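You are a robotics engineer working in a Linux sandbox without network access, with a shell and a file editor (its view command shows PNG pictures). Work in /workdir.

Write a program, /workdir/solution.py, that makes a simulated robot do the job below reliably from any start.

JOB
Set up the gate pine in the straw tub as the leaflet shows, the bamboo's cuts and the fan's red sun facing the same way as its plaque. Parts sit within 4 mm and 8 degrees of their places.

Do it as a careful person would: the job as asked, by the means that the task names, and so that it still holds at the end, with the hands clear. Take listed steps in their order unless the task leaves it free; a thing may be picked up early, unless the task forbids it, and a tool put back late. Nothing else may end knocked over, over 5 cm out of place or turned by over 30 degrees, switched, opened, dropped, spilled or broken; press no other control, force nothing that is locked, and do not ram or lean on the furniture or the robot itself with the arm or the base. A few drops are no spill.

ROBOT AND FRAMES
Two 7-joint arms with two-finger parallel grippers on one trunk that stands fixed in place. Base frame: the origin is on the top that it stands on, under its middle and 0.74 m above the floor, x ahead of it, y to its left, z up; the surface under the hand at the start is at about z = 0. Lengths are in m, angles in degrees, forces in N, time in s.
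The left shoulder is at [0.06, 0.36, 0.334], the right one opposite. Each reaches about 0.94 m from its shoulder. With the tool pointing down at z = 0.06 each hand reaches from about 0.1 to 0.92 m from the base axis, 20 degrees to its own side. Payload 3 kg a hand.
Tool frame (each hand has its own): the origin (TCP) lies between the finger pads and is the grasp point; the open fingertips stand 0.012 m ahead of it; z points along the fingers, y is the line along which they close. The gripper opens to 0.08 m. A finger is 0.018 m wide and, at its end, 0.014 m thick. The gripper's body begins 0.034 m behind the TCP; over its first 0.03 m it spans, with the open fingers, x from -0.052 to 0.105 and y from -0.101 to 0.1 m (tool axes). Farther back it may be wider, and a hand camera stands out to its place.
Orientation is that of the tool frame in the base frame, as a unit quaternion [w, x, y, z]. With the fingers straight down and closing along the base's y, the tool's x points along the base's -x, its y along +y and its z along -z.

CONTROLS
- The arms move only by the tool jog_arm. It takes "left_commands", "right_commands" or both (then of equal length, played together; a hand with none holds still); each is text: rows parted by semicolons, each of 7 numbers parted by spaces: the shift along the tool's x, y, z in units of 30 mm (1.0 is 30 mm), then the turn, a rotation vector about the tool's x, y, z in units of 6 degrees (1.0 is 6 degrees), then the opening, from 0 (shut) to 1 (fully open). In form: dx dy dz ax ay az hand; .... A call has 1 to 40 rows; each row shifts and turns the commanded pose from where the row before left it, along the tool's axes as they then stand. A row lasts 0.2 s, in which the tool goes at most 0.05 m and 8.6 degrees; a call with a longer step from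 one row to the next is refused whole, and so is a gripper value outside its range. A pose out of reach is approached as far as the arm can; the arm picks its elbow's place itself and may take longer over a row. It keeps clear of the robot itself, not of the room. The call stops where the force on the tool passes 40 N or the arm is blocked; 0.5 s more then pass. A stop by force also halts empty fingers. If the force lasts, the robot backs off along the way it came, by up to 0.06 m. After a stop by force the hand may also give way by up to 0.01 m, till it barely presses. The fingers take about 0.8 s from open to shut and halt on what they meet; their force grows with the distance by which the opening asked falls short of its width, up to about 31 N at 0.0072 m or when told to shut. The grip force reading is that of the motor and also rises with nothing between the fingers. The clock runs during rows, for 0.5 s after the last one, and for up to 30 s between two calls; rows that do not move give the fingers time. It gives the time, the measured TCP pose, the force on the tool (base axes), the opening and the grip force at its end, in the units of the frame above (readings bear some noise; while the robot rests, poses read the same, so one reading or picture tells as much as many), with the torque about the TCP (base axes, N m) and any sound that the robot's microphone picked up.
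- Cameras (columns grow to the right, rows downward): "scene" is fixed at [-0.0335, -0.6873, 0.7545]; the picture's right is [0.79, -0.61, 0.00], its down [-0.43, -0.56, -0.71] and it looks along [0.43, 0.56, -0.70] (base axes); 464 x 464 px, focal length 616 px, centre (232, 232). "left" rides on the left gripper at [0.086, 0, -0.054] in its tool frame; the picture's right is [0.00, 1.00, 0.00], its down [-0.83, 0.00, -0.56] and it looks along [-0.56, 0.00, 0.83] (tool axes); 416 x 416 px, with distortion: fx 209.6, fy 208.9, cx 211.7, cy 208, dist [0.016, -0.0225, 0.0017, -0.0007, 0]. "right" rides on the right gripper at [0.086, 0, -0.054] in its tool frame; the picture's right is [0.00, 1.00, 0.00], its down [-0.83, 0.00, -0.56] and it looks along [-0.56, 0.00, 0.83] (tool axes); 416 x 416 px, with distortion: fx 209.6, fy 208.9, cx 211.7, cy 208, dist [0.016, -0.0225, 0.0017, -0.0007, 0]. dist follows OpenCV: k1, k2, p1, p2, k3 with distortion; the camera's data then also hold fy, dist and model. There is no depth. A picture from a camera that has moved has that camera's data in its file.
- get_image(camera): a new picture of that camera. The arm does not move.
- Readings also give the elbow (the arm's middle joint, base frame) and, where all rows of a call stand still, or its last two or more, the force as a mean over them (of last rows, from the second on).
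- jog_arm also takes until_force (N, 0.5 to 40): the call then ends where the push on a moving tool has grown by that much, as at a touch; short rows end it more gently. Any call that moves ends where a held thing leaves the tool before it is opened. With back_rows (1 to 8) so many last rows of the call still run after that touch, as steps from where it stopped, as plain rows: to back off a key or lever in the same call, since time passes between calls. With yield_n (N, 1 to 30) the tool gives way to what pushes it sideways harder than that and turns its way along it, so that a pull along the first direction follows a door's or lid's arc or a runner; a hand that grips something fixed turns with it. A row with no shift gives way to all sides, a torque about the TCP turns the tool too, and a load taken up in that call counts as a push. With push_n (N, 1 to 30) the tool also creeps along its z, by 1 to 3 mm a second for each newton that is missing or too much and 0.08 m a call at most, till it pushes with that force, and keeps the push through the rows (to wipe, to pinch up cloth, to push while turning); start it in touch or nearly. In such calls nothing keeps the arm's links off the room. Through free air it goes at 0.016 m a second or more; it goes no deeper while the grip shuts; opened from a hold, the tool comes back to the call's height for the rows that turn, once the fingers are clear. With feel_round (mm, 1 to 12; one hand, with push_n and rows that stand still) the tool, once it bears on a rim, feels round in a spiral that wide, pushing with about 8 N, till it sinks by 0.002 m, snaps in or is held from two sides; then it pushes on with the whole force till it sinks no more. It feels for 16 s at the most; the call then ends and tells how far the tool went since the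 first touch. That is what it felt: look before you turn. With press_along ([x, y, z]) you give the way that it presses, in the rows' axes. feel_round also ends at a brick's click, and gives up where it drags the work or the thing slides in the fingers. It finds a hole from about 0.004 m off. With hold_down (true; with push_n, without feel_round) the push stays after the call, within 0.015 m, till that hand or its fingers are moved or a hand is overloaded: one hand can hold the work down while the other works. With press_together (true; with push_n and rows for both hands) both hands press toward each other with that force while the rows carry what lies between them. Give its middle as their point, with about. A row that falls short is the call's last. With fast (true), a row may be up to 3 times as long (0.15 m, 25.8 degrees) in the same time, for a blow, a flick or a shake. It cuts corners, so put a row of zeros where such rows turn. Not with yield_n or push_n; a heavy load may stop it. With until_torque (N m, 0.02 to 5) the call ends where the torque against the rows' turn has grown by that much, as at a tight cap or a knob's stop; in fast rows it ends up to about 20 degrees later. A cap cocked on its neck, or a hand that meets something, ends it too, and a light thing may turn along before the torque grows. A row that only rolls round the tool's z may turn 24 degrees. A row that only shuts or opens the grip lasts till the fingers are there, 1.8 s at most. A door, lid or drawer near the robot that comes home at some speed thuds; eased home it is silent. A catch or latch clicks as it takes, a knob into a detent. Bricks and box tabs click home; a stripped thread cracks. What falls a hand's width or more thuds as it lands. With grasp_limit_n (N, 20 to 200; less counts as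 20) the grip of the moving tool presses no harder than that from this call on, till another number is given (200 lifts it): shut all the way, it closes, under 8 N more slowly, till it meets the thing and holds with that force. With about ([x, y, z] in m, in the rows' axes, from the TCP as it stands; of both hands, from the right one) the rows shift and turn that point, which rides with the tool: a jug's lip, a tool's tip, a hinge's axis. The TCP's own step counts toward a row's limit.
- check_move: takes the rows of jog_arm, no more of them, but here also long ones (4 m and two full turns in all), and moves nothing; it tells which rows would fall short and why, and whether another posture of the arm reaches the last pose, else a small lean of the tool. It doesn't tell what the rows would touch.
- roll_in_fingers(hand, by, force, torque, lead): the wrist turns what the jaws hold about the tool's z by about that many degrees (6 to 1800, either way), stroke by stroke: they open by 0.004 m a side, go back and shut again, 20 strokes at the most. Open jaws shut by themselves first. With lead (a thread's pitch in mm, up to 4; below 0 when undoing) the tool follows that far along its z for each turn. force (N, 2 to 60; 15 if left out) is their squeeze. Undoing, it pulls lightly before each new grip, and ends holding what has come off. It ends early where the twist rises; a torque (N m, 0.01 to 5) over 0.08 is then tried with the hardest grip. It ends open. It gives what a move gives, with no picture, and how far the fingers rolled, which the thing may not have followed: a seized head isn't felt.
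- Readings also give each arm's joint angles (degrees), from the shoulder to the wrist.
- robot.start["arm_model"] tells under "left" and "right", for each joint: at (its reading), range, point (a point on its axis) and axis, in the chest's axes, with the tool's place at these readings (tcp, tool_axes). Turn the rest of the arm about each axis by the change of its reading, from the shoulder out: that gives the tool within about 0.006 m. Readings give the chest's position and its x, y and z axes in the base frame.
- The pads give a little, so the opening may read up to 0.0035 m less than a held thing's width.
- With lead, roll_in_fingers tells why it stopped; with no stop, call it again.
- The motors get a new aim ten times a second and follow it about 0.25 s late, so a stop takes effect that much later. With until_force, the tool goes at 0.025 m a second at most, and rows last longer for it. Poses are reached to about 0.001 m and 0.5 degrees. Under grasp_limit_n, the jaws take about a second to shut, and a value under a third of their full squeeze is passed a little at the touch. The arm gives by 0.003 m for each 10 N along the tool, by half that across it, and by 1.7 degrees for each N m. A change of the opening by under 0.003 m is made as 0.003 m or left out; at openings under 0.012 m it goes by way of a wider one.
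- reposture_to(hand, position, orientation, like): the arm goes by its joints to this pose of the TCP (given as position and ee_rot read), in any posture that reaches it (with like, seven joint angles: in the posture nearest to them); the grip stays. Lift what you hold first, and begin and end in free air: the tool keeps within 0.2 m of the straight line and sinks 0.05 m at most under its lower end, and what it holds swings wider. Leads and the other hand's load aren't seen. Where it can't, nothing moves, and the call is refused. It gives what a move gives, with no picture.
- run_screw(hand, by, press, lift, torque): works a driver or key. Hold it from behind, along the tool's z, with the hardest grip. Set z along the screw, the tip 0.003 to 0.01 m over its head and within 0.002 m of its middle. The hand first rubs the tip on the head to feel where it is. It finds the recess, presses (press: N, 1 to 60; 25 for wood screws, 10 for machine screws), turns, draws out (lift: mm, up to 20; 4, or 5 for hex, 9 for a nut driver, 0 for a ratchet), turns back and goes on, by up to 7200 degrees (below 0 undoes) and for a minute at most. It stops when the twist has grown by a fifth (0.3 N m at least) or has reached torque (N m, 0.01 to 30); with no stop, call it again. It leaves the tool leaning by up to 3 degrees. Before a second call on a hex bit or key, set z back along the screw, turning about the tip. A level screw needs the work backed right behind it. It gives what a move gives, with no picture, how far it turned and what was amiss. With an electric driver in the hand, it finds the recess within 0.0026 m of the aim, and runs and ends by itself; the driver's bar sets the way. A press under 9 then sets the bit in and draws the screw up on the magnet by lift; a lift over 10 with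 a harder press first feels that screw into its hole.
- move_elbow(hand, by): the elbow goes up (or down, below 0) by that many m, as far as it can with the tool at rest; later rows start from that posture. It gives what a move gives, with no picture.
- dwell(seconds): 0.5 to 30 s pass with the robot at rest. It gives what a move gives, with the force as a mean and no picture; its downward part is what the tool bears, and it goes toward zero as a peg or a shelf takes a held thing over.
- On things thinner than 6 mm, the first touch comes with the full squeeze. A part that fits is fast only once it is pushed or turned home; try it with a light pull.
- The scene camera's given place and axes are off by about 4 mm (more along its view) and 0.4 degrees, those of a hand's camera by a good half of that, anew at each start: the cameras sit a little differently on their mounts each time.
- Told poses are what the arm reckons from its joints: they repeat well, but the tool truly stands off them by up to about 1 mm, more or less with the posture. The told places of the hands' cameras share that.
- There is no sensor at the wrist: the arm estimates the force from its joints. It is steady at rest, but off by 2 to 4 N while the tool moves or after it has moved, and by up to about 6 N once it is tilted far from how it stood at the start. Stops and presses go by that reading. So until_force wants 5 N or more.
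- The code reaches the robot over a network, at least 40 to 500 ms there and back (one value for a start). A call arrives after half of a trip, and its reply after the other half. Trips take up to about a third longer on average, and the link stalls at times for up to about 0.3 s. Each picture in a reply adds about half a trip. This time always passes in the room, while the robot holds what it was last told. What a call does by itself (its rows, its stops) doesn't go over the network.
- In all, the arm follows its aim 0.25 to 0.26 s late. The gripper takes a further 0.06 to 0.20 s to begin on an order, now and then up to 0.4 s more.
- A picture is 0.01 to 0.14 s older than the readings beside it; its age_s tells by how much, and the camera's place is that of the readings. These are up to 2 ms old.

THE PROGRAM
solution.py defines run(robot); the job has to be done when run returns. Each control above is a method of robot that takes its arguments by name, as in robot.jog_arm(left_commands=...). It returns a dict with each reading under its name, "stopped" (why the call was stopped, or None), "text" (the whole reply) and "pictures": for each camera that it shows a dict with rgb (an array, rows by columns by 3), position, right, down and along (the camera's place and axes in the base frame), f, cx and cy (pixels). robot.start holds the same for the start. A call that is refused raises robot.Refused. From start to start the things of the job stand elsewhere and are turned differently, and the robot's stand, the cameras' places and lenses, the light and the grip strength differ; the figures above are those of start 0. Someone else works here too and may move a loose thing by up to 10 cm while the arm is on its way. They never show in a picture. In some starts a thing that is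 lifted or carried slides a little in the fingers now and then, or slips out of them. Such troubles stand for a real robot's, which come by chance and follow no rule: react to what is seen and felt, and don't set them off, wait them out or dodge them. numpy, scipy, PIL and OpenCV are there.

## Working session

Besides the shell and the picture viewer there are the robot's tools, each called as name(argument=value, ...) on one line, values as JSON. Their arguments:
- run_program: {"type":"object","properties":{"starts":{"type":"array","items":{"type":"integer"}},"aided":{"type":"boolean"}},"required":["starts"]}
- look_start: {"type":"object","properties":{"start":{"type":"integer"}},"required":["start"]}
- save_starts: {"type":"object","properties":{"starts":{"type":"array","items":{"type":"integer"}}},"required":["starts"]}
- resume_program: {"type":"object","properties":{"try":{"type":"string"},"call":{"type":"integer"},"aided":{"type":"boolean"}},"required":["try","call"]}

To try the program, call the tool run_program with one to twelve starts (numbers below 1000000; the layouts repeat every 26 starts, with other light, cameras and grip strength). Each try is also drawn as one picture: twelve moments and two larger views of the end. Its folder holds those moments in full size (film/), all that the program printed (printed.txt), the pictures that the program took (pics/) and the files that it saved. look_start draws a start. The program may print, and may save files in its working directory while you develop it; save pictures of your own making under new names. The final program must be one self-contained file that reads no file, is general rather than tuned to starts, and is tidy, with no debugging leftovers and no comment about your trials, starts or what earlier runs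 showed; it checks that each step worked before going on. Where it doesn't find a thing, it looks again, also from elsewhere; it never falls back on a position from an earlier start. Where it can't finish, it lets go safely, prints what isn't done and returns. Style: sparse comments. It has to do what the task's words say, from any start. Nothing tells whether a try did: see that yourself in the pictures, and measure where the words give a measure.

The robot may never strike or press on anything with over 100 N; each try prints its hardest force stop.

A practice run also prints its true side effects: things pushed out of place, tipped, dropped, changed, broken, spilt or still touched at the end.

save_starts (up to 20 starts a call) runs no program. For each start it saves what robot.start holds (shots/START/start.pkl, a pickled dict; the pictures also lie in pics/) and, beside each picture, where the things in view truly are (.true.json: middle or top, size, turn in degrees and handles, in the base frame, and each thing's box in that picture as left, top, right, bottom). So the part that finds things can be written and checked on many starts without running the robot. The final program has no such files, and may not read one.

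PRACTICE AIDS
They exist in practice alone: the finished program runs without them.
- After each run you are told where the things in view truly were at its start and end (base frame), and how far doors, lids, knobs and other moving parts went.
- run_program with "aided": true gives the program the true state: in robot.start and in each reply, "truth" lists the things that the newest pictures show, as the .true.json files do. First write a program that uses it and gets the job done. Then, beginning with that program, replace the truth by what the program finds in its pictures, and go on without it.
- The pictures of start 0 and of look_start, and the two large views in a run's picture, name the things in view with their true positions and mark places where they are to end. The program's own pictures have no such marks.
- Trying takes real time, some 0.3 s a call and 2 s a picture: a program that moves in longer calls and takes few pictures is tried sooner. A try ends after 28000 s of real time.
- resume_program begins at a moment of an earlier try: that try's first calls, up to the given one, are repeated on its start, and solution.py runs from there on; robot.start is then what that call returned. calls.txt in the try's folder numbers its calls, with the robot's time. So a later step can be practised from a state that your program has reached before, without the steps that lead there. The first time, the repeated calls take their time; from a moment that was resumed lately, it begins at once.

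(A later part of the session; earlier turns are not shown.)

```bash
cd /workdir; cat src/e_cell.py src/f_grasp.py
```

```text
# ---------------------------------------------------------------- moving

class Cell:
    """The robot, what it knows of the table, and safe moves among those things."""

    def __init__(self, robot):
        self.robot = robot
        self.left, self.right = self.arms = [Arm(name, robot.start) for name in ("left", "right")]
        self.things = [Thing(kind) for kind in KINDS]
        self.tub = self.the("tub")
        scene = robot.start["pictures"]["scene"]["position"]
        self.fixed = [TABLE, rod(scene - 0.03 * Z, scene + 0.08 * Z, 0.05)] + POST
        self.body = POST + self.left.base + self.right.base
        self.unseen = UNSEEN

    def the(self, kind):
        return next(thing for thing in self.things if thing.kind == kind)

    def other(self, arm):
        return self.right if arm is self.left else self.left

    def holder(self, part):
        return next((arm for arm in self.arms if arm.held is part), None)

    def surroundings(self, skip=()):
        return self.fixed + self.unseen + [s for thing in self.things if thing not in skip for s in thing.solids()]

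    def obstacles(self, arm, skip=(), partner=None):
        """All that the arm must keep clear of, the table first, with the other arm as it stands or in a given posture."""
        other = self.other(arm)
        body = other.solids() + other.reserved if partner is None else other.solids(partner, OPEN)
        return self.surroundings([*skip, arm.held]) + other.base + body

    def carried(self, arm):
        """The balls of the hand and of what it holds."""
        held = moved(inverse(arm.grip), arm.held.shape) if arm.held else []
        return balls_of(hand_solids(arm.width) + held)

    def note(self, reply):
        for arm in self.arms:
            arm.read(reply)
            if arm.held:
                arm.held.pose = arm.tool @ inverse(arm.grip)
        for arm in self.arms:
            if arm.held and arm.width < EMPTY:
                part, arm.held = arm.held, None
                part.pose, part.lost = shifted(part.pose, -part.bottom() * Z), True
                raise Trouble(f"the {part.kind} slipped out of the {arm.name} hand")
        return reply["stopped"]

    def play(self, arm, rows, **options):
        text = ";".join(" ".join(f"{v:.4f}" for v in [*row, arm.opening]) for row in rows)
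        try:
            return self.note(self.robot.jog_arm(**{arm.name + "_commands": text}, **options))
        except self.robot.Refused as refusal:
            raise Trouble(f"the {arm.name} arm refused a move: {refusal}")

    def jog(self, arm, tools, step=0.015, turn=4 * DEG, **options):
        """Straight moves through the tool poses; gives the reason if the arm was stopped."""
        rows, last = [], arm.tool
        for goal in tools:
            for T in between(last, goal, step, turn):
                D = inverse(last) @ T
                rows.append([*place(D) / 0.03, *to_vector(axes(D)) / (6 * DEG)])
                last = T
        for k in range(0, len(rows), 40):
            stopped = self.play(arm, rows[k:k + 40], **options)
            if stopped:
                return stopped
        return None

    def glide(self, arm, tools, **options):
        """A jog that has to get there."""
        stopped = self.jog(arm, tools, **options)
        if length(place(arm.tool) - place(tools[-1])) > 0.004:
            arm.failed.append(arm.q)
            raise Trouble(f"the {arm.name} arm did not get through: {stopped or 'out of reach'}")

    def set_fingers(self, arm, width):
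        arm.opening = float(np.clip(width / OPEN, 0, 1))
        self.play(arm, np.zeros((2, 6)))

    def hop(self, arm, q, splits=3):
        T = arm.frames(q)[7]
        x, y, z, w = Rotation.from_matrix(axes(T)).as_quat().tolist()
        try:
            reply = self.robot.reposture_to(hand=arm.name, position=place(T).tolist(),
                                            orientation=[w, x, y, z], like=(q / DEG).tolist())
        except self.robot.Refused as refusal:
            if not splits:
                raise Blocked(f"the {arm.name} arm refused a move: {refusal}")
            self.hop(arm, (arm.q + q) / 2, splits - 1)
            return self.hop(arm, q, splits - 1)
        stopped = self.note(reply)
        if stopped or length(place(arm.tool) - place(T)) > 0.01:
            raise Trouble(f"the {arm.name} arm was stopped on its way: {stopped}")

    def hops(self, arm, start, goal):
        """Splits a joint move until the tool stays near the straight line in each piece."""
        t = np.linspace(0, 1, 15)[:, None]
        p = place(arm.frames(start + t * (goal - start))[7])
        stray, sink = length(p - (p[0] + t * (p[-1] - p[0]))).max(), min(p[0, 2], p[-1, 2]) - p[:, 2].min()
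        if stray < 0.12 and sink < 0.025 and abs(goal - start).max() < 170 * DEG:
            return [goal]
        middle = (start + goal) / 2
        return self.hops(arm, start, middle) + self.hops(arm, middle, goal)

    def straight_out(self, arm, q, balls, solids):
        """A short straight move from the posture to where there is more room: its tool pose and posture."""
        T, room = arm.frames(q)[7], arm.room(q[None], balls, solids)[0]
        if room > 0.04:
            return None, q
        ways = unit(np.array([Z, -T[:3, 2], Z - T[:3, 2], 0.5 * Z + X, 0.5 * Z - X, 0.5 * Z + Y, 0.5 * Z - Y]))
        tools = shifted(T, np.arange(0.01, 0.101, 0.01)[:, None, None] * ways)
        path, good = arm.follow(np.tile(q, (len(ways), 1)), tools, each=True)
        rooms = np.where(good, arm.room(path, balls, solids), -1)
        clear = np.minimum.accumulate(rooms) > room - 0.002
        gain = np.where(clear, np.minimum(rooms, 0.042) - 0.05 * length(place(tools) - place(T)), -1)
        best = np.unravel_index(gain.argmax(), gain.shape)
        return (tools[best], path[best]) if gain[best] > room + 0.004 else (None, q)

    def follow_path(self, arm, goal, balls, solids):
        """Whether the arm got to the posture by a clear path; it halts if it takes another posture than planned."""
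        path = joint_path(arm, arm.q, goal, balls, solids, 0.03) or joint_path(arm, arm.q, goal, balls, solids, 0.014)
        if path is None:
            raise Blocked(f"no clear way for the {arm.name} arm")
        corners = [q for a, b in zip([arm.q] + path, path) for q in self.hops(arm, a, b)]
        for q in corners:
            arm.trail.append(arm.q)
            self.hop(arm, q)
            if q is not corners[-1] and joint_distance(arm.q, q) > 0.2:
                return False
        return True

    def travel(self, arm, goal):
        """To a posture: straight out of any narrow place, by the joints through free air, and straight in."""
        if joint_distance(arm.q, goal) < 0.01:
            return
        balls, solids = self.carried(arm), self.obstacles(arm)
        out = self.straight_out(arm, arm.q, balls, solids)[0]
        into, end = self.straight_out(arm, goal, balls, solids)
        if out is not None:
            self.jog(arm, [out])
        with arm.trying(goal):
            if not any(self.follow_path(arm, end, balls, solids) for _ in range(4)):
                raise Blocked(f"the {arm.name} arm keeps leaving its path")
        if into is not None:
            self.glide(arm, [arm.frames(goal)[7]])

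    def rest(self, *arms):
        for arm in arms:
            if joint_distance(arm.q, REST) > 0.15:
                try:
                    self.travel(arm, REST)
                except Blocked:
                    self.travel(self.other(arm), REST)
                    self.travel(arm, REST)
            if not arm.held and arm.opening < 1:
                self.set_fingers(arm, OPEN)

    def nearest_posture(self, arm, tools, cost=0.0, margin=0.03, like=None):
        """Of the postures with room to spare at these tool poses, the one that is cheapest to go to, and its price."""
        solids, balls = self.obstacles(arm), self.carried(arm)
        keep = np.flatnonzero(gap(tools, balls, solids) > margin)
        q, index = arm.postures(tools[keep], (14 if len(keep) > 20 else 5) * DEG)
        price = np.broadcast_to(cost, len(tools))[keep[index]] + arm.price(q)
        price += 0.7 * joint_distance(q, arm.q if like is None else like)
        order = np.argsort(price)
        for k in range(0, min(len(order), 3000), 150):
            some = order[k:k + 150]
            good = np.flatnonzero(arm.room(q[some], balls, solids) > margin * 0.8)
            if len(good):
                return q[some[good[0]]], price[some[good[0]]]
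        return None, np.inf


# ---------------------------------------------------------------- planning grips

TURN_ANGLES = np.arange(0, 360, 10) * DEG
TURNS = spin(TURN_ANGLES)
APPROACH, RETREAT, HOVER = 0.065, 0.035, 0.015
GAPE, LOOSE = 0.014, 0.008
HANDOVER_PRICE, DROP_PRICE, DEAR = 3.0, 60.0, 14.0
SNUG, SHOVE = 0.45, 0.035
RING_TILT = 20 * DEG

# Tool poses in the part's frame, by style and by turn about the part's axis.
Grips = namedtuple("Grips", "poses width cost")
Way = namedtuple("Way", "arm grip width start track price")


def reaching(point, lean, roll, short, tilt=0):
    """The tool pose that stops short of the point, leaning from straight above towards +x."""
    return back(pose(point, rot(1, (lean + 180) * DEG) @ rot(2, roll * DEG) @ rot(1, tilt * DEG)), short)


def grip_styles(part):
    """Rows of: pose, width between the fingers, cost for each turn."""
    def style(point, lean, roll, short, width, cost=0.0, tilt=0):
        return reaching(point, lean, roll, short, tilt), width, cost + 0 * TURN_ANGLES

    kind = part.kind
    if kind == "ring":
        for lean, roll, tilt in product((0, 90), (90, -90), (-20, 0, 20)):
            yield style(RING_RADIUS * X, lean, roll, 0.004 if lean else 0.0075, 2 * ROPE_RADIUS, abs(tilt) / 20, tilt)
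    elif kind in POLES:
        whole = POLES[kind]
        heights = np.r_[whole - 0.031, np.arange(whole - CUT_HEIGHT, 0.02, -0.022)]
        for height, lean, roll in product(heights, (25, 38, 50, 64, 77, 90, 110), (0, 180)):
            reach = whole - CUT_HEIGHT / 2 * (1 + abs(np.cos(TURN_ANGLES))) - height
            cost = np.where(reach > 0.002, 0.4 * (reach < 0.008), np.inf)
            yield style(height * Z, lean, roll, 0.004 * (lean > 60), 2 * POLE_RADIUS, cost)
    else:
        for height, lean, roll in product(np.arange(part.stem - 0.01, 0.009, -0.012), range(60, 136, 15), (0, 180)):
            yield style(height * Z, lean, roll, 0.003, 2 * STEM_RADIUS, 0.2)
            if height < 0.03 or height > part.stem - 0.02 or kind == "fan":
                yield style(height * Z, lean, roll, 0.0075, 2 * STEM_RADIUS, 1.0)
    if kind == "fan":
        flat = np.where(abs(np.sin(TURN_ANGLES)) < 0.01, 0, np.inf)
        for lean, roll, short in product(range(0, 91, 15), (0, 180), (0.003, 0.014)):
            yield style((FAN_LENGTH - 0.016) * Z, lean, roll, short, BLADE, flat if lean > 40 or short < 0.01 else np.inf)
    if kind in SPRIGS:
        stem, whole, radius = SPRIGS[kind]
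        middle, half = (stem + whole) / 2 * Z, (whole - stem) / 2
        for lean, roll in product((15, 30, 42, 54, 66, 78, 90, 110), (0, 180)):
            yield style(middle, lean, roll, 0.002, 2 * radius, 0.6)
        for skew, roll, tilt in product((-58, -44, -28, 28, 44, 58), (0, 180), (0, 13, 26)):
            extra = max(half - radius, 0) * abs(np.sin(skew * DEG))
            yield style(middle, 90, roll + skew, 0.002, 2 * (radius + extra), 1.5 + 200 * extra, tilt)


def all_grips(part):
    poses, width, cost = map(np.array, zip(*grip_styles(part)))
    poses, width = TURNS @ poses[:, None], np.repeat(width[:, None], len(TURNS), 1)
    cost[hand_gap(poses, width + LOOSE, part.shape) < 0.0025] = np.inf
    keep = np.isfinite(cost).any(1)
    return Grips(poses[keep], width[keep], cost[keep])


def pinch(room):
    """The price of having little room."""
    return np.where(room > 0.002, 5 * np.maximum(1 - room / 0.014, 0) ** 2, np.inf)


def crowding(grips, grip, width):
    """The price of having one hand at each of the grips while the other has the given one."""
    live = np.isfinite(grips.cost)
    poses, widths = grips.poses[live], grips.width[live] + GAPE
    room = np.min([hand_gap(back(poses, by), widths, moved(back(grip, own), hand_solids(width + GAPE)))
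                   for by, own in ((0, 0), (0.025, 0), (0, 0.025))], axis=0)
    apart = angle_between(poses[:, :3, 2], grip[:3, 2])
    price = np.full(live.shape, np.inf)
    price[live] = pinch(room) + np.maximum(110 * DEG - apart, 0)
    return price


def any_turn(price, part):
    return np.broadcast_to(price.min(1, keepdims=True), price.shape) if part.round else price


def cheapest(price, count):
    """Indices of some cheap grips that are not much alike."""
    price = price.copy()
    for _ in range(count):
        style, turn = np.unravel_index(price.argmin(), price.shape)
        if np.isinf(price[style, turn]):
            break
        yield style, turn
        price[style, np.cos(TURN_ANGLES - TURN_ANGLES[turn])[:price.shape[1]] > 0.8] += 2
        price[style, turn] = np.inf
        price[max(style - 4, 0):style + 5] += 0.4


class Options:
    """One track of straight tool moves for each grip; tracks are priced roughly and checked on demand."""

    def __init__(self, arm, grips, tracks, gapes, solids, body, leeway):
        self.arm, self.grips, self.gapes, self.solids = arm, grips, gapes, solids
        self.tracks = tracks.reshape(len(tracks), -1, 4, 4)
        self.ways = {}
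        live = np.flatnonzero(np.isfinite(grips.cost))
        room = np.full(len(live), 0.05)
        for step in np.argsort(self.tracks[:, 0, 2, 3]):
            tools, widths = self.tracks[step, live], grips.width.flat[live] + gapes[step]
            ends = 0.01 * leeway ** 2 if step in (0, len(tracks) - 1) else 0
            room = np.minimum(room, hand_gap(tools, widths, solids[1:] + arm.base) - ends)
            good = (room > 0.002) & (hand_gap(tools, widths, solids[:1]) > 0.0002)
            live, room = live[good], room[good]
        self.cost = np.full(grips.cost.size, np.inf)
        berth = hand_gap(self.tracks[[0, len(tracks) // 2]][:, live], grips.width.flat[live], body).min(0)
        self.cost[live] = grips.cost.flat[live] + pinch(room) + 90 * np.maximum(0.04 - berth, 0)
        q, index = arm.postures(self.tracks[len(tracks) // 2, live], 20 * DEG)
        price = np.full(grips.cost.size, np.inf)
        np.minimum.at(price, live[index], self.posture_cost(q, arm.link_room(q, solids)))
        self.price = (price + self.cost).reshape(grips.cost.shape)

    def posture_cost(self, q, room):
        return self.arm.price(q) + np.where(room > 0.012, 100 * np.maximum(0.035 - room, 0), np.inf)

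    def way(self, index):
        """The checked way for a grip, or None; its price is put right."""
        k = np.ravel_multi_index(index, self.price.shape)
        if k not in self.ways:
            arm, track, width = self.arm, self.tracks[:, k], self.grips.width[index]
            hand = hand_balls(width + GAPE)
            q = now = arm.postures(track[:1])[0]
            price = np.zeros(len(q))
            for step in range(len(track)):
                if not len(q):
                    break
                path, good = arm.follow(now, between(track[max(step - 1, 0)], track[step], 0.025, 8 * DEG))
                now = path[-1]
                room = np.minimum(arm.link_room(now, self.solids), arm.own_room(now, hand))
                price = np.maximum(price, self.posture_cost(now, room))
                q, now, price = (v[good & np.isfinite(price)] for v in (q, now, price))
            self.price[index] = total = price.min(initial=np.inf) + self.cost[k]
            self.ways[k] = Way(arm, self.grips.poses[index], width, q[price.argmin()], track, total) if len(q) else None
        return self.ways[k]

    def best(self, extra=0.0):
        """Index of the cheapest grip that holds up, or None."""
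        for _ in range(200):
            total = self.price + extra
            index = np.unravel_index(total.argmin(), total.shape)
            if np.isinf(total[index]):
                break
            known = np.ravel_multi_index(index, total.shape) in self.ways
            if self.way(index) and known:
                return index
        return None

    def best_way(self):
        index = self.best()
        return None if index is None else self.way(index)


def cheapest_way(options):
    return min(filter(None, (some.best_way() for some in options)), key=lambda way: way.price, default=None)


class Planner(Watcher):
    leeway = 1.0  # scales the straight ways in and out

    def options(self, arm, part, grips, tracks, gapes):
        solids = self.obstacles(arm, [part, *self.riders(part)], REST)
        return Options(arm, grips, np.array(tracks), gapes, solids, self.body, self.leeway)

    def pick_options(self, arm, part, grips):
        tools, k = part.pose @ grips.poses, self.leeway
        upright = part.pose[2, 2] > 0.9 and part.kind != "ring"
        rise = part.pose[:3, 2] * 0.06 if upright else k * 0.07 * Z
        level = abs(tools[..., 2, 2:3]) < 0.7
        first = shifted(back(tools, np.where(level[..., 0], RETREAT + k * 0.01, k * APPROACH)), level * k * 0.03 * Z)
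        tracks = first, back(tools, k * RETREAT), back(tools, k * 0.015), tools, shifted(tools, rise / 2), shifted(tools, rise)
        return self.options(arm, part, grips, tracks, [GAPE] * 4 + [0] * 2)

    def seat(self, part):
        return self.tub.pose @ pose(HOLES[part.hole] - part.depth * Z)

    def place_options(self, arm, part, grips):
        """The ring goes down over the poles and ends tipped, since one finger is under it."""
        solids, seat, k = self.obstacles(arm, [part], REST), self.seat(part), self.leeway
        seated = level = seat @ grips.poses
        if part.kind == "ring":
            tips = to_matrix(RING_TILT * np.cross(unit(place(grips.poses) * [1, 1, 0]), Z))
            seated = seat @ pose(RING_RADIUS * np.sin(RING_TILT) * Z, tips) @ grips.poses
            above = shifted(level, axes(seat) @ [0, 0.006, max(POLES.values()) - HOLE_DEPTH + HOVER])
            aside = shifted(above, k * 0.025 * Z)
        else:
            above = shifted(level, (HOLE_DEPTH + HOVER) * Z)
            aside = shifted(above, axes(seat) @ (k ** 2 * 0.022 * unit(HOLES[part.hole] * [1, 1, 0]) + k * 0.025 * Z))
        live, drop = np.isfinite(grips.cost), np.zeros(grips.cost.shape)
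        heights = np.arange(0, 0.021 if k == 1 else 0.026, 0.005)
        room = np.array([hand_gap(shifted(seated[live], h * Z), grips.width[live] + LOOSE, solids) for h in heights])
        drop[live] = heights[(DROP_PRICE * heights[:, None] + pinch(room)).argmin(0)]
        tools = shifted(seated, drop[..., None] * Z)
        turn = to_vector(axes(tools) @ flip(axes(above)))
        down = [pose(place(above) + t * (place(tools) - place(above)), to_matrix(t * turn) @ axes(above)) for t in (0, 0.33, 0.66)]
        out = -tools[..., :3, 2]
        out = np.where(place(grips.poses)[..., 2:] > part.stem, unit(out + 1.5 * Z), out)
        away = [shifted(tools, out * by) for by in (0, 0.015, max(k * RETREAT, 0.025))]
        tracks = aside, *down, *away, shifted(away[-1], k ** 2 * 0.025 * Z)
        return self.options(arm, part, grips._replace(cost=grips.cost + DROP_PRICE * drop), tracks, [0] * 4 + [LOOSE] * 4)

    def worth(self, part, grips, places, arm, relays):
        """For each grip of the arm, the price of placing the part from it with so many handovers at most."""
        for _ in range(4):
            for index in list(cheapest(places[arm].price, 5)):
                places[arm].way(index)
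        price = places[arm].price
        if relays:
            onward = self.worth(part, grips, places, self.other(arm), relays - 1)
            for index in cheapest(onward[:, :1] if part.round else onward, 6):
                relay = crowding(grips, grips.poses[index], grips.width[index]) + onward[index]
                price = np.minimum(price, relay + HANDOVER_PRICE + grips.cost)
        return any_turn(price, part)

    def plan_pick(self, part):
        """The pick that leads to the part's place most easily, and the whole price."""
        grips = all_grips(part)
        picks = {arm: self.pick_options(arm, part, grips) for arm in self.arms}
        places = {arm: self.place_options(arm, part, grips) for arm in self.arms}
        best = None, np.inf
        for relays, arm in itertools.product(range(3), self.arms):
            if best[1] < 2 + HANDOVER_PRICE * relays:
                break
            worth = self.worth(part, grips, places, arm, relays)
            for _ in range(40):
                index = picks[arm].best(worth)
                if index is None or relays:
                    break
                before = worth[index]
                places[arm].way((index[0], places[arm].price[index[0]].argmin()) if part.round else index)
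                worth = any_turn(places[arm].price, part).copy()
                if worth[index] <= before:
                    break
            if index is not None and picks[arm].price[index] + worth[index] < best[1]:
                best = picks[arm].way(index), picks[arm].price[index] + worth[index]
        return best

    def plan_fetch(self, part):
        """The pick and the whole price, with less leeway if that is what it takes."""
        plans = []
        for self.leeway in (1.0, SNUG):
            plans.append((*self.plan_pick(part), self.leeway))
            if plans[-1][1] < DEAR:
                break
        way, price, self.leeway = min(plans, key=lambda plan: plan[1])
        return way, price

    def hardship(self, part):
        """The prices of the easiest pick of the part and of the easiest way into its place, added."""
        grips, total = all_grips(part), 0
        for options in (self.pick_options, self.place_options):
            way = cheapest_way(options(arm, part, grips) for arm in self.arms)
            if way is None:
                return np.inf
            total += way.price
        return total

    def plan_place(self, arm, turns=TURNS):
        poses = (turns if arm.held.round else TURNS[:1]) @ arm.grip[None, None]
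        grips = Grips(poses, np.full(poses.shape[:2], arm.span), np.zeros(poses.shape[:2]))
        return self.place_options(arm, arm.held, grips).best_way()

    def plan_put_down(self, arm, n=3000):
        """A way to lay the held part on a free spot of the table."""
        part, (yaw, tilt, roll) = arm.held, RNG.uniform(-np.pi, np.pi, (3, n))
        R = rot(2, yaw) @ rot(0, (part.kind != "ring") * np.pi / 2 + tilt / 7) @ rot(2, roll)
        poses, balls = pose(RNG.uniform((0.2, -0.5, 0), (0.55, 0.5, 0), (n, 3)), R) @ pose(-part.token), balls_of(part.shape)
        heights = apply(poses, balls[:, :3])[..., 2] - balls[:, 3]
        poses = shifted(poses, (0.002 - heights.min(-1, keepdims=True)) * Z)
        cost = np.where(gap(poses, balls, self.obstacles(arm, [part], REST)[1:]) > 0.04, 40 * np.ptp(heights, axis=-1), np.inf)
        tools = poses[None] @ arm.grip
        tracks = shifted(tools, 0.06 * Z), tools, back(tools, 0.02), shifted(back(tools, RETREAT), 0.03 * Z)
        grips = Grips(np.broadcast_to(arm.grip, tools.shape), np.full((1, n), arm.span), cost[None])
        return self.options(arm, part, grips, tracks, [0] + [GAPE] * 3).best_way()

    def plan_nudge(self, ring, short):
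        """A way to push the ring towards its place with the tips of the shut fingers, stopping short by so much."""
        off, outward = (place(ring.pose) - place(self.seat(ring))) * [1, 1, 0], TURNS[:, :3, 0]
        push = outward @ off
        touches = np.array([pose(0.0035 * rot(1, (lean - 90) * DEG) @ Z) @ reaching(RING_RADIUS * X, lean, roll, ROPE_RADIUS + 0.0125)
                            for lean, roll in product((48, 58, 68, 77), (0, 180))])
        tools = pose(place(self.seat(ring)) + off + 0.001 * Z) @ TURNS @ touches[:, None]
        cost = np.where(push > 0.5 * length(off), 1500 * length(off - push[:, None] * outward), np.inf) + np.zeros((len(tools), 1))
        near = shifted(tools, (short + 0.005) * outward)
        far = shifted(back(near, RETREAT), 0.02 * Z)
        tracks = far, near, shifted(tools, (short - push)[:, None] * outward), near, far
        return self.plan_push(ring, tracks, cost)

    def plan_shove(self, thing, push, n=1500):
        """A way to push the thing by so much over the table, with the tips of the shut fingers."""
        balls, riders = balls_of(thing.solids()), self.riders(thing)
        free = gap(pose(np.linspace(0, 1, 6)[:, None] * push), balls, self.surroundings([thing, *riders])[1:] + self.body)
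        if free.min() < min(free[0], 0.004) - 0.001:
            return None
        glance, yaw, lean, roll = RNG.uniform([-45, 0, 0, 0], [45, 360, 75, 360], (n, 4)).T * DEG
        target = RNG.choice(balls, n)
        tips = target[:, :3] - (target[:, 3:] + 0.018) * (rot(2, glance * thing.loose) @ unit(push))
        tips[:, 2] = np.maximum(tips[:, 2], 0.003 + 0.016 * np.sin(lean))
        tools, shut = back(pose(tips, rot(2, yaw) @ rot(1, np.pi - lean) @ rot(2, roll)), 0.012), np.zeros(n)
        touch, above = (hand_gap(back(tools, by), shut, thing.solids()) for by in (0, 0.02))
        spared = np.minimum(gap(tools, BODY_BALLS, thing.solids()), hand_gap(tools, shut, [s for t in riders for s in t.solids()]))
        good = (touch > 0.003) & (touch < 0.011) & (above > 0.003) & (spared > 0.012)
        cost = np.where(good, 2 * abs(glance) + 100 * length(target[:, :3] - apply(thing.pose, thing.token[None])), np.inf)
        far, end = back(tools, APPROACH), shifted(tools, push + touch[:, None] * unit(push))
        tracks = np.array([far, tools, end, shifted(tools, push), shifted(far, push)])
        return self.plan_push(thing, tracks[:, None], cost[None] - cost.min() if good.any() else cost[None])

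    def plan_room(self, part, things):
        """Of these things, the one to push so that the part is easier to handle, and the way; or None twice."""
        self.leeway, best = SNUG, (np.inf, None, None)
        for thing, yaw, far in itertools.product(things, range(0, 360, 30), (SHOVE, 2 * SHOVE)):
            push, stood = far * rot(2, yaw * DEG) @ X, thing.pose
            way = self.plan_shove(thing, push) if thing.loose or far == SHOVE else None
            if way:
                self.shift(thing, shifted(stood, push))
                price = self.hardship(part) + way.price / 3 + 2 * (thing is self.tub)
                self.shift(thing, stood)
                best = min(best, (price, thing, way), key=lambda plan: plan[0])
        return best[1:]

    def plan_push(self, thing, tracks, cost):
        grips = Grips(tracks[1], np.zeros(cost.shape), cost)
        return cheapest_way(self.options(arm, thing, grips, tracks, [0] * 5) for arm in self.arms)

    def plan_handover(self, giver):
        """The giver's posture and the taker's way for passing the part on towards its place."""
        part, taker = giver.held, self.other(giver)
        grips = all_grips(part)
        places = {arm: self.place_options(arm, part, grips) for arm in self.arms}
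        crowded = crowding(grips, giver.grip, giver.span)
        for relays in range(3):
            price = crowded + self.worth(part, grips, places, taker, relays)
            for index in cheapest(price, 8):
                last = (index[0], places[taker].price[index[0]].argmin()) if part.round else index
                found = (relays or places[taker].way(last)) and self.meeting(giver, taker, grips.poses[index])
                if found:
                    return found[0], Way(taker, grips.poses[index], grips.width[index], found[1], None, price[index])
        return None, None

    def meeting(self, giver, taker, taking):
        """Postures of both arms, in free air, from which the taker can close in on its grip."""
        grip = giver.grip
        across = unit(grip[:3, 2] - taking[:3, 2])
        level = unit(np.cross(across, np.eye(3)[np.argmin(abs(across))]))
        x, z, swing, yaw = product((0.36, 0.48), (0.4, 0.48), range(0, 360, 20), (-30, 0, 30)).T
        R = rot(2, (yaw + 90 * giver.side - 90) * DEG) @ rot(1, swing * DEG) \
            @ np.array([np.cross(across, level), across, level])
        where = pose(np.c_[x, 0 * x, z], R) @ pose(-(place(grip) + place(taking)) / 2)
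        hand, best = hand_balls(0.05), []
        for arm, tools in ((giver, where @ grip), (taker, back(where @ taking, APPROACH))):
            solids = self.surroundings([giver.held]) + self.other(arm).base
            q, index = arm.postures(tools, 20 * DEG)
            price = arm.price(q)
            price[(gap(tools, hand, solids)[index] < 0.04) | (arm.link_room(q, solids) < 0.04)] = np.inf
            least, posture = np.full(len(tools), np.inf), np.zeros((len(tools), 7))
            order = np.argsort(-price)
            least[index[order]], posture[index[order]] = price[order], q[order]
            best.append((least, posture))
        total = best[0][0] + best[1][0]
        for k in np.argsort(total)[:12]:
            if np.isinf(total[k]):
                break
            give, take = best[0][1][k], best[1][1][k]
            path, near = taker.follow(take, between(back(where[k] @ taking, APPROACH), where[k] @ taking, 0.025, 1))
            away = giver.follow(give, between(where[k] @ grip, back(where[k] @ grip, APPROACH), 0.025, 1))[1]
            apart = min(taker.link_room(path, giver.solids(give)).min(), giver.link_room(give, taker.solids(path[-1])))
            if near and away and min(apart, giver.own_room(give, hand), taker.own_room(take, hand)) > 0.025:
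                return give, take
        return None
```

```bash
cd /workdir; cat src/g_job.py
```

```text
# ---------------------------------------------------------------- the job

class Job(Planner):
    short, pushed, shoved = 0.0023, 0 * Z, ()

    def take(self, part, way, track):
        """Closes in along the track and grips."""
        arm = way.arm
        self.glide(arm, track, step=0.005, until_force=12)
        self.set_fingers(arm, 0)
        narrowest = min(way.width, 2 * SPRIGS[part.kind][2]) if part.kind in SPRIGS else way.width
        if not max(0.88 * narrowest - 0.005, EMPTY + PADS) < arm.width + PADS < 1.12 * way.width + 0.005:
            arm.failed.append(arm.q)
            self.set_fingers(arm, way.width + GAPE)
            self.jog(arm, track[-2::-1])
            raise Trouble(f"the {part.kind} was not between the fingers")
        arm.held, arm.grip, arm.span = part, inverse(part.pose) @ arm.tool, arm.width + PADS

    def release(self, arm, gape, track):
        """Opens the fingers and leaves along the track, taken from where the hand stands."""
        arm.held = None
        self.set_fingers(arm, arm.span + gape)
        self.glide(arm, arm.tool @ inverse(track[0]) @ track[1:], step=0.005)

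    def fetch(self, part):
        way, price = self.plan_fetch(part)
        if price > DEAR and self.make_room(part):
            return
        if way is None:
            raise Trouble(f"no grip for the {part.kind}")
        arm = way.arm
        self.rest(self.other(arm))
        self.set_fingers(arm, way.width + GAPE)
        self.approach(way, part)
        self.take(part, way, way.track[:4])
        self.glide(arm, way.track[4:], step=0.008)

    def make_room(self, part):
        """Pushes the part if it lies, or the tub (only once), a little way out of a tight spot; whether that was done."""
        lying = part.kind == "ring" or part.pose[2, 2] < 0.9
        movable = [part] * (lying and self.shoved.count(part) < 3) + [self.tub] * (self.tub not in self.shoved)
        thing, way = self.plan_room(part, movable)
        if way:
            self.push(way, thing, 0.003)
            self.shoved = [*self.shoved, thing]
            self.shift(thing, shifted(thing.pose, place(way.track[3]) - place(way.track[1])))
        return way is not None

    def push(self, way, witness, step):
        self.rest(self.other(way.arm))
        self.set_fingers(way.arm, 0)
        self.approach(way, witness)
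        self.glide(way.arm, way.track[:2], step=0.005, until_force=10)
        self.jog(way.arm, way.track[2:3], step=step, until_force=10)
        self.glide(way.arm, way.arm.tool @ inverse(way.track[2]) @ way.track[3:], step=0.005)

    def approach(self, way, part):
        self.travel(way.arm, way.start)
        with way.arm.trying(way.start):
            self.confirm(way.arm, part)

    def hand_over(self, giver, posture, way):
        """Passes the part on, unless it turns out to sit otherwise in the hand than was planned for."""
        part, taker = giver.held, way.arm
        self.travel(giver, posture)
        if self.gauge(giver) > 0.006:
            return
        track = back(part.pose @ way.grip, np.array([APPROACH, 0.02, 0]))
        self.set_fingers(taker, way.width + GAPE)
        start = self.nearest_posture(taker, track[:1], margin=0.012, like=way.start)[0]
        if start is None:
            taker.failed.append(way.start)
            raise Trouble(f"the {taker.name} arm does not reach the {part.kind}")
        self.travel(taker, start)
        if self.slippage(giver) > 0.004:
            return
        self.take(part, way, track)
        self.release(giver, GAPE, back(giver.tool, np.array([0, APPROACH])))

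    def lower(self, arm, hover, goal):
        """Takes the held part down, feeling for the hole if it meets the rim; whether it got there."""
        self.jog(arm, [hover, shifted(goal, -0.002 * Z)], step=0.005, until_force=8)
        if arm.held.depth and arm.tool[2, 3] > goal[2, 3] + 0.012:
            self.play(arm, np.zeros((2, 6)), push_n=6, feel_round=4, press_along=(-arm.tool[2, :3]).tolist())
            self.jog(arm, [shifted(arm.tool, (goal - arm.tool)[2, 3] * Z)], step=0.005, until_force=8)
        return arm.tool[2, 3] < goal[2, 3] + 0.012 and self.slippage(arm) < 0.015

    def insert(self, way):
        """Brings the held part over its place, gauges it there and lowers it; lets go only if it is in."""
        arm, part = way.arm, way.arm.held
        self.travel(arm, way.start)
        arm.reserved = [s for q in arm.follow(arm.q, along_track(way.track))[0][1::3] for s in arm.solids(q)]
        change = self.gauge(arm)
        way = self.plan_place(arm, spin(heading(inverse(self.tub.pose) @ part.pose))[None])
        if way is None or not self.within_a_jog(arm, way.track):
            if change < 0.004:
                raise Trouble(f"the {arm.name} arm has no way down with the {part.kind}")
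            return
        self.glide(arm, way.track[1:2], step=0.005, until_force=10)
        self.confirm(self.other(arm), self.tub)
        if not self.lower(arm, way.track[1], way.track[4]):
            self.glide(arm, way.track[1::-1], step=0.008)
            raise Trouble(f"the {part.kind} did not go in")
        part.pose = self.seat(part)
        self.release(arm, LOOSE, way.track[4:])

    def within_a_jog(self, arm, track):
        """Whether the track starts near the hand, and the arm can follow it from its posture and clear of all else."""
        off = inverse(arm.tool) @ track[0]
        if length(place(off)) > 0.012 or length(to_vector(axes(off))) > 7 * DEG:
            return False
        path, keeps_up = arm.follow(arm.q, along_track([arm.tool, *track]))
        return keeps_up and arm.link_room(path, self.obstacles(arm)).min() > 0.005

    def put_down(self, arm):
        way = self.plan_put_down(arm)
        if way:
            self.travel(arm, way.start)
        goal = way.track[1] if way else shifted(arm.tool, -arm.tool[2, 3] * Z)
        self.jog(arm, [shifted(goal, -0.004 * Z)], step=0.005, until_force=7)
        self.release(arm, GAPE, way.track[1:] if way else back(arm.tool, np.array([0, RETREAT])))

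    def carry_on(self, arm):
        """One step with the held part: into its place, into the other hand, or back onto the table."""
        other = self.other(arm)
        self.rest(other)
        self.snap(other)
        self.search([self.tub])
        way = self.plan_place(arm)
        posture, relay = self.plan_handover(arm) if way is None or way.price > 6 else (None, None)
        if relay and (way is None or relay.price + HANDOVER_PRICE < way.price):
            with arm.trying(posture):
                self.hand_over(arm, posture, relay)
        elif way:
            with arm.trying(way.start):
                self.insert(way)
        elif self.leeway > SNUG:
            self.leeway = SNUG
        else:
            self.put_down(arm)

    def nudge(self, ring):
        """Pushes the ring towards its place, allowing for how far the last push went."""
        self.short = np.clip(self.short + 0.7 * (place(ring.pose) - place(self.seat(ring))) @ self.pushed, -0.001, 0.005)
        self.pushed = 0 * Z
        way = self.plan_nudge(ring, self.short)
        if way is None:
            raise Trouble("no way to push the ring")
        self.push(way, self.tub, 0.001)
        self.pushed = unit(place(way.track[2]) - place(way.track[1]))

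    def misfit(self, part):
        """How far the part is off its place, as a share of what will do. A part in its hole has next to no play."""
        T = inverse(self.seat(part)) @ part.pose
        aside, high = (0.004, 0.007) if part.kind == "ring" else (0.009, 0.022)
        mouth = apply(T, part.depth * Z[None])[0]
        return max(length(mouth[:2]) / aside, abs(T[2, 3]) / high, angle_between(T[:3, 2], Z) / (11 * DEG),
                   0 if part.round else abs(heading(T)) / (8 * DEG))

    def install(self, part, enough=0.55):
        """Works on the part until it is seen in its place; whether it is."""
        troubles, misfit = [], np.inf
        for _ in range(24):
            try:
                if self.holder(part):
                    self.carry_on(self.holder(part))
                    continue
                self.locate(part)
                misfit = self.misfit(part)
                if misfit < enough:
                    break
                enough = min(enough + 0.04 * (misfit < 1), 0.85)
                if part.kind == "ring" and misfit < 3 and part.pose[2, 2] > 0.98:
                    self.nudge(part)
                else:
                    self.fetch(part)
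                misfit = np.inf
            except Trouble as trouble:
                print(trouble)
                troubles.append(str(trouble))
                if troubles.count(str(trouble)) > 6 or part.pose is None or self.tub.pose is None:
                    break
            finally:
                for arm in self.arms:
                    arm.reserved = []
        return misfit < 1 and not part.lost and not self.holder(part)

    def easiest(self, *plans):
        """Of several sequences of two parts with their holes, the one that leaves the hands most room."""
        prices = []
        for (first, first.hole), (second, second.hole) in plans:
            if first.lost or second.lost:
                return plans[0]
            price, stood = self.plan_fetch(first)[1], first.pose
            first.pose = self.seat(first)
            prices.append(min(price, 30) + min(self.plan_fetch(second)[1], 30))
            first.pose = stood
        return plans[int(np.argmin(prices))]

    def steps(self):
        """The parts with their holes, in the order of the leaflet."""
        def own(*kinds):
            return [(self.the(kind), kind) for kind in kinds]

        yield from own("tall pole")
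        yield from self.easiest(own("medium pole", "short pole"), own("short pole", "medium pole"))
        yield from own("ring")
        pines, holes = [t for t in self.things if t.kind == "pine"], ("left pine", "right pine")
        yield from self.easiest(list(zip(pines, holes)), list(zip(pines, holes[::-1])))
        yield from own("fan", "cabbage", "berry")

    def work(self):
        """Gives the holes whose parts have been seen in place."""
        done = []
        try:
            self.survey()
            for part, part.hole in self.steps():
                if not self.install(part):
                    return done
                done.append(part.hole)
            return [t.hole for t in self.things if t.loose and self.install(t, 0.8)]
        except Trouble as trouble:
            print(trouble)
            return done

    def withdraw(self):
        for arm in sorted(self.arms, key=lambda arm: arm.held is not None) * 2:
            with suppress(Trouble):
                if arm.held:
                    self.put_down(arm)
                self.rest(arm)


def run(robot):
    job = Job(robot)
    done = job.work()
    job.withdraw()
    left = [hole for hole in HOLES if hole not in done]
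    print("Not done: " + ", ".join(left) if left else "The gate pine is set up.")
```

```bash
cd /workdir; cat src/e_look.py
```

```text
# ---------------------------------------------------------------- looking

CAMERA = pose((0.086, 0, -0.054), np.c_[Y, unit(np.array([-0.827, 0, -0.562])), unit(np.array([-0.562, 0, 0.827]))])
# Views over the left half of the table: the camera's place, what it looks at, its roll.
OVERVIEW = (((0.33, 0.24, 0.48), (0.22, 0.22, 0), 180), ((0.38, 0.33, 0.5), (0.42, 0.33, 0), 0),
            ((0.4, 0.33, 0.45), (0.58, 0.45, 0), 0), ((0.45, 0.07, 0.5), (0.43, 0.05, 0), 0))
MISSING, CLEAR = 0.25, 0.36


def aimed(at, target, roll):
    """Tool poses that put the hand's camera at a place and the target above the fingers in its picture."""
    along = unit(target - at)
    level = unit(np.cross(along, X) + 1e-6 * Y)
    R = np.stack([level, np.cross(along, level), along], -1) @ rot(2, roll) @ rot(0, -10 * DEG)
    return pose(at, R) @ inverse(CAMERA)


def landmarks(thing):
    """Points of a thing that a good view shows."""
    kind = thing.kind
    if kind == "tub":
        points = np.array([hole for name, hole in HOLES.items() if name != "ring"])
    elif kind == "ring":
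        points = circle(RING_RADIUS, n=8)
    else:
        whole = POLES[kind] if kind in POLES else FAN_LENGTH if kind == "fan" else SPRIGS[kind][1]
        points = np.array([0, 0.05, 0.15, 0.3, 0.5, 0.75, 0.85, 0.97])[:, None] * whole * Z
    return apply(thing.pose, points)


def in_sight(eyes, points, solids):
    """For each eye, the share of the points that nothing hides."""
    way = eyes[:, None] - points
    reach = np.minimum(np.arange(0.012, 0.36, 0.008), length(way)[..., None] - 0.01)
    ray = points[:, None] + unit(way)[:, :, None] * reach[..., None]
    return (distance(ray, solids, 0.004).min(-1) > 0.002).mean(-1)


class Viewer(Cell):
    def view(self, arm, thing, before):
        """A posture from which the arm's camera sees the thing well, from another side than before; its price."""
        points, axis, flat = landmarks(thing), thing.pose[:3, 2], thing.kind in ("tub", "ring")
        other, others = self.other(arm), [t for t in self.things if t is not thing and not t.lost]
        buried = distance(points, [s for t in others for s in t.solids()], 0.01) < -0.002
        points = points if buried.all() else points[~buried]
        target = (points.min(0) + points.max(0)) / 2
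        reach = max(0.15, 1.7 * length(points - target).max())
        up, around, far = product((-10, 8, 24, 40, 56, 72), range(0, 360, 15), (1, 1.3, 1.7)).T
        ways = rot(2, around * DEG) @ rot(1, -up * DEG) @ X
        eyes = target + reach * far[:, None] * ways
        confusing = [s for t in others if t.colour in ("bamboo", "leaf") for s in t.solids()]
        cost = 18 - 14 * in_sight(eyes, points, self.surroundings([thing]) + other.base + other.solids())
        cost += 3 * (far - 1) + 2 * (up < 20) + 40 * np.maximum(0.1 - eyes[:, 0], 0)
        cost -= 4 * in_sight(2 * target - eyes, points, confusing)
        along = abs(ways @ axis)
        cost += 10 * np.maximum(0.75 - along if flat else along - 0.7, 0)
        if (thing.kind in POLES or thing.kind == "fan") and not before:
            cost += 4 * np.maximum(0.6 + ways @ thing.pose[:3, 1], 0)
        for shot in before:
            sights = [v if flat else v - (v @ axis)[..., None] * axis for v in (ways, shot.eye - target)]
            cost += 10 / len(before) * np.maximum(0.85 - np.sin(angle_between(*sights)), 0)
            cost += 15 * np.maximum(0.5 - angle_between(ways, shot.eye - target), 0)
        cost[gap(pose(eyes), np.array([[0, 0, 0, 0.02]]), self.obstacles(arm)) < 0.03] = np.inf
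        order = np.argsort(cost)[:np.isfinite(cost).sum()]
        for some in np.split(order, [50, 130]):
            pick, roll = product(some, range(0, 360, 30)).reshape(-1, 2).T
            pick = pick.astype(int)
            tools = aimed(eyes[pick], target, roll * DEG)
            seen = apply(inverse(tools @ CAMERA), points)
            u, v = seen[..., 0] / seen[..., 2], seen[..., 1] / seen[..., 2]
            outside = ((abs(u) > 0.85) | (v < -0.85) | (v > np.where(abs(u) < 0.2, 0.6, 0.22))).mean(-1)
            q, price = self.nearest_posture(arm, tools, cost[pick] + 14 * outside)
            if q is not None:
                return q, price
        return None, np.inf

    def riders(self, base):
        """The parts that stand in, or lie on, a tub or stand."""
        if base.loose or base.pose is None:
            return []
        parts = [t for t in self.things if t.loose and not t.lost and not self.holder(t)]
        return [t for t in parts if distance(np.maximum(place(t.pose) - 0.012 * Z, [-9, -9, 0.01]), base.solids(), 0.01) < 0]

    def shift(self, thing, to):
        for rider in self.riders(thing):
            rider.pose = to @ inverse(thing.pose) @ rider.pose
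        thing.pose = to

    def review(self, shot):
        """Follows the things that someone has pushed aside, and gives them."""
        news, fixed = [], [rider for base in self.things for rider in self.riders(base)]
        for thing in self.things:
            if thing.lost or thing.kind == "corner" or thing in fixed or self.holder(thing):
                continue
            was = quality(thing, [shot], if_hidden=1)
            if was < 0.45:
                found = seek_slid(thing, shot)
                gain = np.diff(agreement(thing.marks, np.array([thing.pose, found]), [shot], 0.005)[0])[0]
                better = gain > 20 and quality(thing, [shot], found) > max(0.5, was + 0.2)
                if better and departure(thing, found, thing.pose) > 0.008:
                    self.shift(thing, found)
                    news.append(thing)
        return news

    def snap(self, arm):
        picture = self.robot.get_image(camera=arm.name)["pictures"][arm.name]
        if arm.gain is None:
            arm.gain = grey_gain(picture["rgb"])
        shot = Shot(picture, arm, self.body + self.left.solids() + self.right.solids(), self.things)
        shot.news = self.review(shot)
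        return shot

    def look_at(self, thing, arms, before):
        """One more close picture of the thing, by the arm that is better placed."""
        for _ in range(3):
            q, price, arm = min(((*self.view(arm, thing, before), arm) for arm in arms), key=lambda v: v[1])
            if q is None:
                break
            with suppress(Blocked):
                self.travel(arm, q)
                return self.snap(arm)
        raise Blocked(f"no view of the {thing.kind}")

    def overview(self, scatter):
        """Pictures of the whole table from above."""
        shots, rolls = [], np.arange(-45, 46, 15)
        self.rest(*self.arms)
        for arm in self.arms:
            for at, target, roll in OVERVIEW if not arm.held else ():
                at, target = [at, target] * np.array([1, -arm.side, 1]) + RNG.normal(0, scatter, (2, 3)) * [[1, 1, 0.5], [2, 2, 0]]
                tools = aimed(np.tile(at, (len(rolls), 1)), target, (roll + rolls) * DEG)
                q = self.nearest_posture(arm, tools, abs(rolls) / 30)[0]
                with suppress(Blocked):
                    if q is not None:
                        self.travel(arm, q)
                        shots.append(self.snap(arm))
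            self.rest(arm)
        return shots


# ---------------------------------------------------------------- finding and measuring

class Watcher(Viewer):
    def sockets(self, part):
        """The floors of the holes in which the part may stand."""
        if part.kind in POLES:
            stand, floors = self.the("pole stand"), POLE_STAND_HOLES
        else:
            stand, floors = self.the("sprig stand"), np.r_[SPRIG_STAND_HOLES, SPRIG_STAND_HOLES * [-1, -1, 1]]
        holes = np.array([hole for name, hole in HOLES.items()
                          if name != "ring" and (name in POLES) == (part.kind in POLES)]) - HOLE_DEPTH * Z
        return [p for base, points in ((stand, floors), (self.tub, holes)) if not base.lost for p in apply(base.pose, points)]

    def find(self, thing, shots):
        if thing.kind == "corner":
            fits = [anneal(thing, shots, pose(product(np.arange(0.6, 1.0, 0.01), np.arange(0.5, 1.0, 0.01), [0])), 0.006)]
        else:
            known = [t for t in self.things if not t.lost and t.kind != "corner" and t not in self.riders(thing)]
            fits = [seek(thing, shots, [s for t in known for s in t.solids()])]
        if thing.loose and thing.kind != "ring" and self.sockets(thing):
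            standing, score = seek_standing(thing, shots, np.array(self.sockets(thing)))
            fits.append((standing, score if thing.round else 2 * score))
        was, thing.pose = thing.pose, max(fits, key=lambda fit: fit[1])[0]
        if thing.pose is not None:
            adjust([thing], shots)
            thing.lost = quality(thing, shots) < (0.3 if thing.loose else 0.42)
            if thing.kind == "ring":
                flat = abs(thing.pose[2, 2]) > 0.96 and thing.pose[2, 3] < 0.02
                upright = thing.pose @ pose(R=rot(0, np.pi * (thing.pose[2, 2] < 0)))
                thing.pose = pose(place(upright) * [1, 1, 0]) if flat else upright
            if thing.loose:
                thing.unsink()
        found, thing.pose = thing.pose, was
        if not thing.lost:
            self.shift(thing, found)
        return not thing.lost

    def search(self, wanted, arms=()):
        """Looks over the table, from new places each time, until the wanted things are found."""
        for scatter in (0, 0.05, 0.08, 0.08):
            if any(thing.lost for thing in wanted):
                shots = self.overview(scatter)
                fixtures = [t for t in self.things if t.lost and not t.loose and self.find(t, shots)]
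                if fixtures and arms:
                    adjust(fixtures, shots, arms=arms)
                for part in self.things:
                    if part.lost and part.loose:
                        self.find(part, shots)
        for thing in wanted:
            if thing.lost:
                raise Trouble(f"the {thing.kind} is not to be found")

    def sort_poles(self, shots):
        """Tells the poles in the stand apart by their heights."""
        stand, poles = self.the("pole stand"), [self.the(kind) for kind in POLES]
        for pole in poles:
            pole.lost = True
        adjust([stand], shots)
        fits = [[seek_standing(pole, shots, foot[None]) for foot in apply(stand.pose, POLE_STAND_HOLES)] for pole in poles]
        order = max(itertools.permutations(range(3)), key=lambda ks: sum(row[k][1] for row, k in zip(fits, ks)))
        for pole, row, k in zip(poles, fits, order):
            pole.pose, pole.lost = row[k][0], False

    def calibrate(self):
        """Learns from the holes of the tub how the cameras sit on the hands."""
        for _ in range(4):
            self.search([self.tub])
            shots = []
            for arm in self.arms:
                own = []
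                with suppress(Blocked):
                    for _ in range(3):
                        own.append(self.look_at(self.tub, [arm], own))
                shots += own
                self.rest(arm)
            refit(self.tub, shots)
            adjust([self.tub], shots, (8, 4, 2, 2), self.arms)
            fits = [quality(self.tub, [shot]) for shot in shots]
            if min(fits) > CLEAR and np.mean(fits) > 0.55 and not any(self.tub in shot.news for shot in shots[1:]):
                return
            self.tub.lost = fits[-1] < CLEAR
            for arm in self.arms:
                arm.eye = np.eye(4)

    def survey(self):
        for arm in self.arms:
            self.jog(arm, [shifted(arm.tool, [-0.03, 0, max(0.4 - arm.tool[2, 3], 0)])], step=0.04)
        with suppress(Trouble):
            self.search([t for t in self.things if t.kind not in ("pot", "twine")], self.arms)
        self.unseen = UNSEEN[1:] if self.the("corner").lost else []
        self.calibrate()
        if sum(t.kind in POLES for t in self.riders(self.the("pole stand"))) > 1:
            shots = []
            for _ in range(2):
                shots.append(self.look_at(self.the("tall pole"), self.arms, shots))
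            self.sort_poles(shots)

    def chances(self, part):
        """Poses into which the part may have got."""
        holder = self.holder(part)
        along = part.pose @ pose(np.arange(-0.051 if holder else 0, 0.05, 0.003)[:, None] * Z)
        around = nudged(part.pose, part.token, RNG.normal(size=(1500, 6)) * np.repeat([0.008, 0.2], 3))
        swung = nudged(part.pose, part.token, RNG.normal(size=(1500 * (part.kind in SPRIGS), 6)) * np.repeat([0.001, 1.2], 3))
        return np.vstack([along, swung, slips(part, holder.tool) if holder else around])

    def fit(self, part, shots):
        """Fits the part to close pictures, along with the tub if that is near; whether the result is precise."""
        refit(part, shots, self.chances(part))
        near = length((place(part.pose) - place(self.tub.pose))[:2]) < 0.12
        doubt = np.sqrt(np.diag(adjust([part, self.tub] if near else [part], shots)[0]))
        fits = sorted(quality(part, [shot]) for shot in shots)
        part.unsink()
        if near and part.kind == "ring" and len(shots) < 3:
            return False
        enough = 0.002 if near and part.kind in SPRIGS and not self.holder(part) else 0.001
        return fits[-2] > CLEAR and doubt[:2].max() < enough and doubt[5] < 1.5 * DEG

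    def measure(self, part, arms, own=()):
        """Looks at the part from new sides until its pose is precise; whether it was there."""
        shots, start = [], part.pose
        for _ in range(5):
            try:
                shot = self.look_at(part, arms, shots)
            except Blocked:
                if len(shots) + len(own) < 2:
                    raise
                self.fit(part, [*shots, *own])
                break
            if part in shot.news or self.tub in shot.news:
                shots, start = [], part.pose
            shots.append(shot)
            if len(shots) > 1:
                if self.fit(part, [*shots, *own]):
                    return True
                if quality(part, shots) < MISSING:
                    part.pose = start
                    if not own:
                        break
        return quality(part, shots) > CLEAR

    def locate(self, part):
        for _ in range(3):
            self.search([self.tub, part])
            self.rest(*self.arms)
            if self.measure(part, self.arms):
                return
            part.lost = True
        raise Trouble(f"the {part.kind} does not show clearly")

    def confirm(self, arm, thing):
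        """Makes sure by one picture that the thing is still where it was."""
        shot = self.snap(arm)
        if thing in shot.news or quality(thing, [shot], if_hidden=1) < MISSING:
            thing.lost = thing is self.tub and thing not in shot.news
            raise Trouble(f"the {thing.kind} has moved")
        return shot

    def regrip(self, holder, was):
        """Takes over the measured pose of the held part; gives by how much it has changed."""
        part = holder.held
        holder.grip, holder.span = inverse(part.pose) @ holder.tool, holder.width + PADS
        return departure(part, part.pose, was)

    def gauge(self, holder):
        """Measures with both cameras how the part sits in the hand."""
        was = holder.held.pose
        self.measure(holder.held, [self.other(holder)], [self.snap(holder)])
        return self.regrip(holder, was)

    def slippage(self, holder):
        """How far the part has plainly shifted in the hand, going by one picture from each camera."""
        part, was = holder.held, holder.held.pose
        shots = [self.snap(arm) for arm in self.arms]
        refit(part, shots, self.chances(part))
        if quality(part, shots) < max(quality(part, shots, was) + 0.15, CLEAR):
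            part.pose = was
        return self.regrip(holder, was)
```

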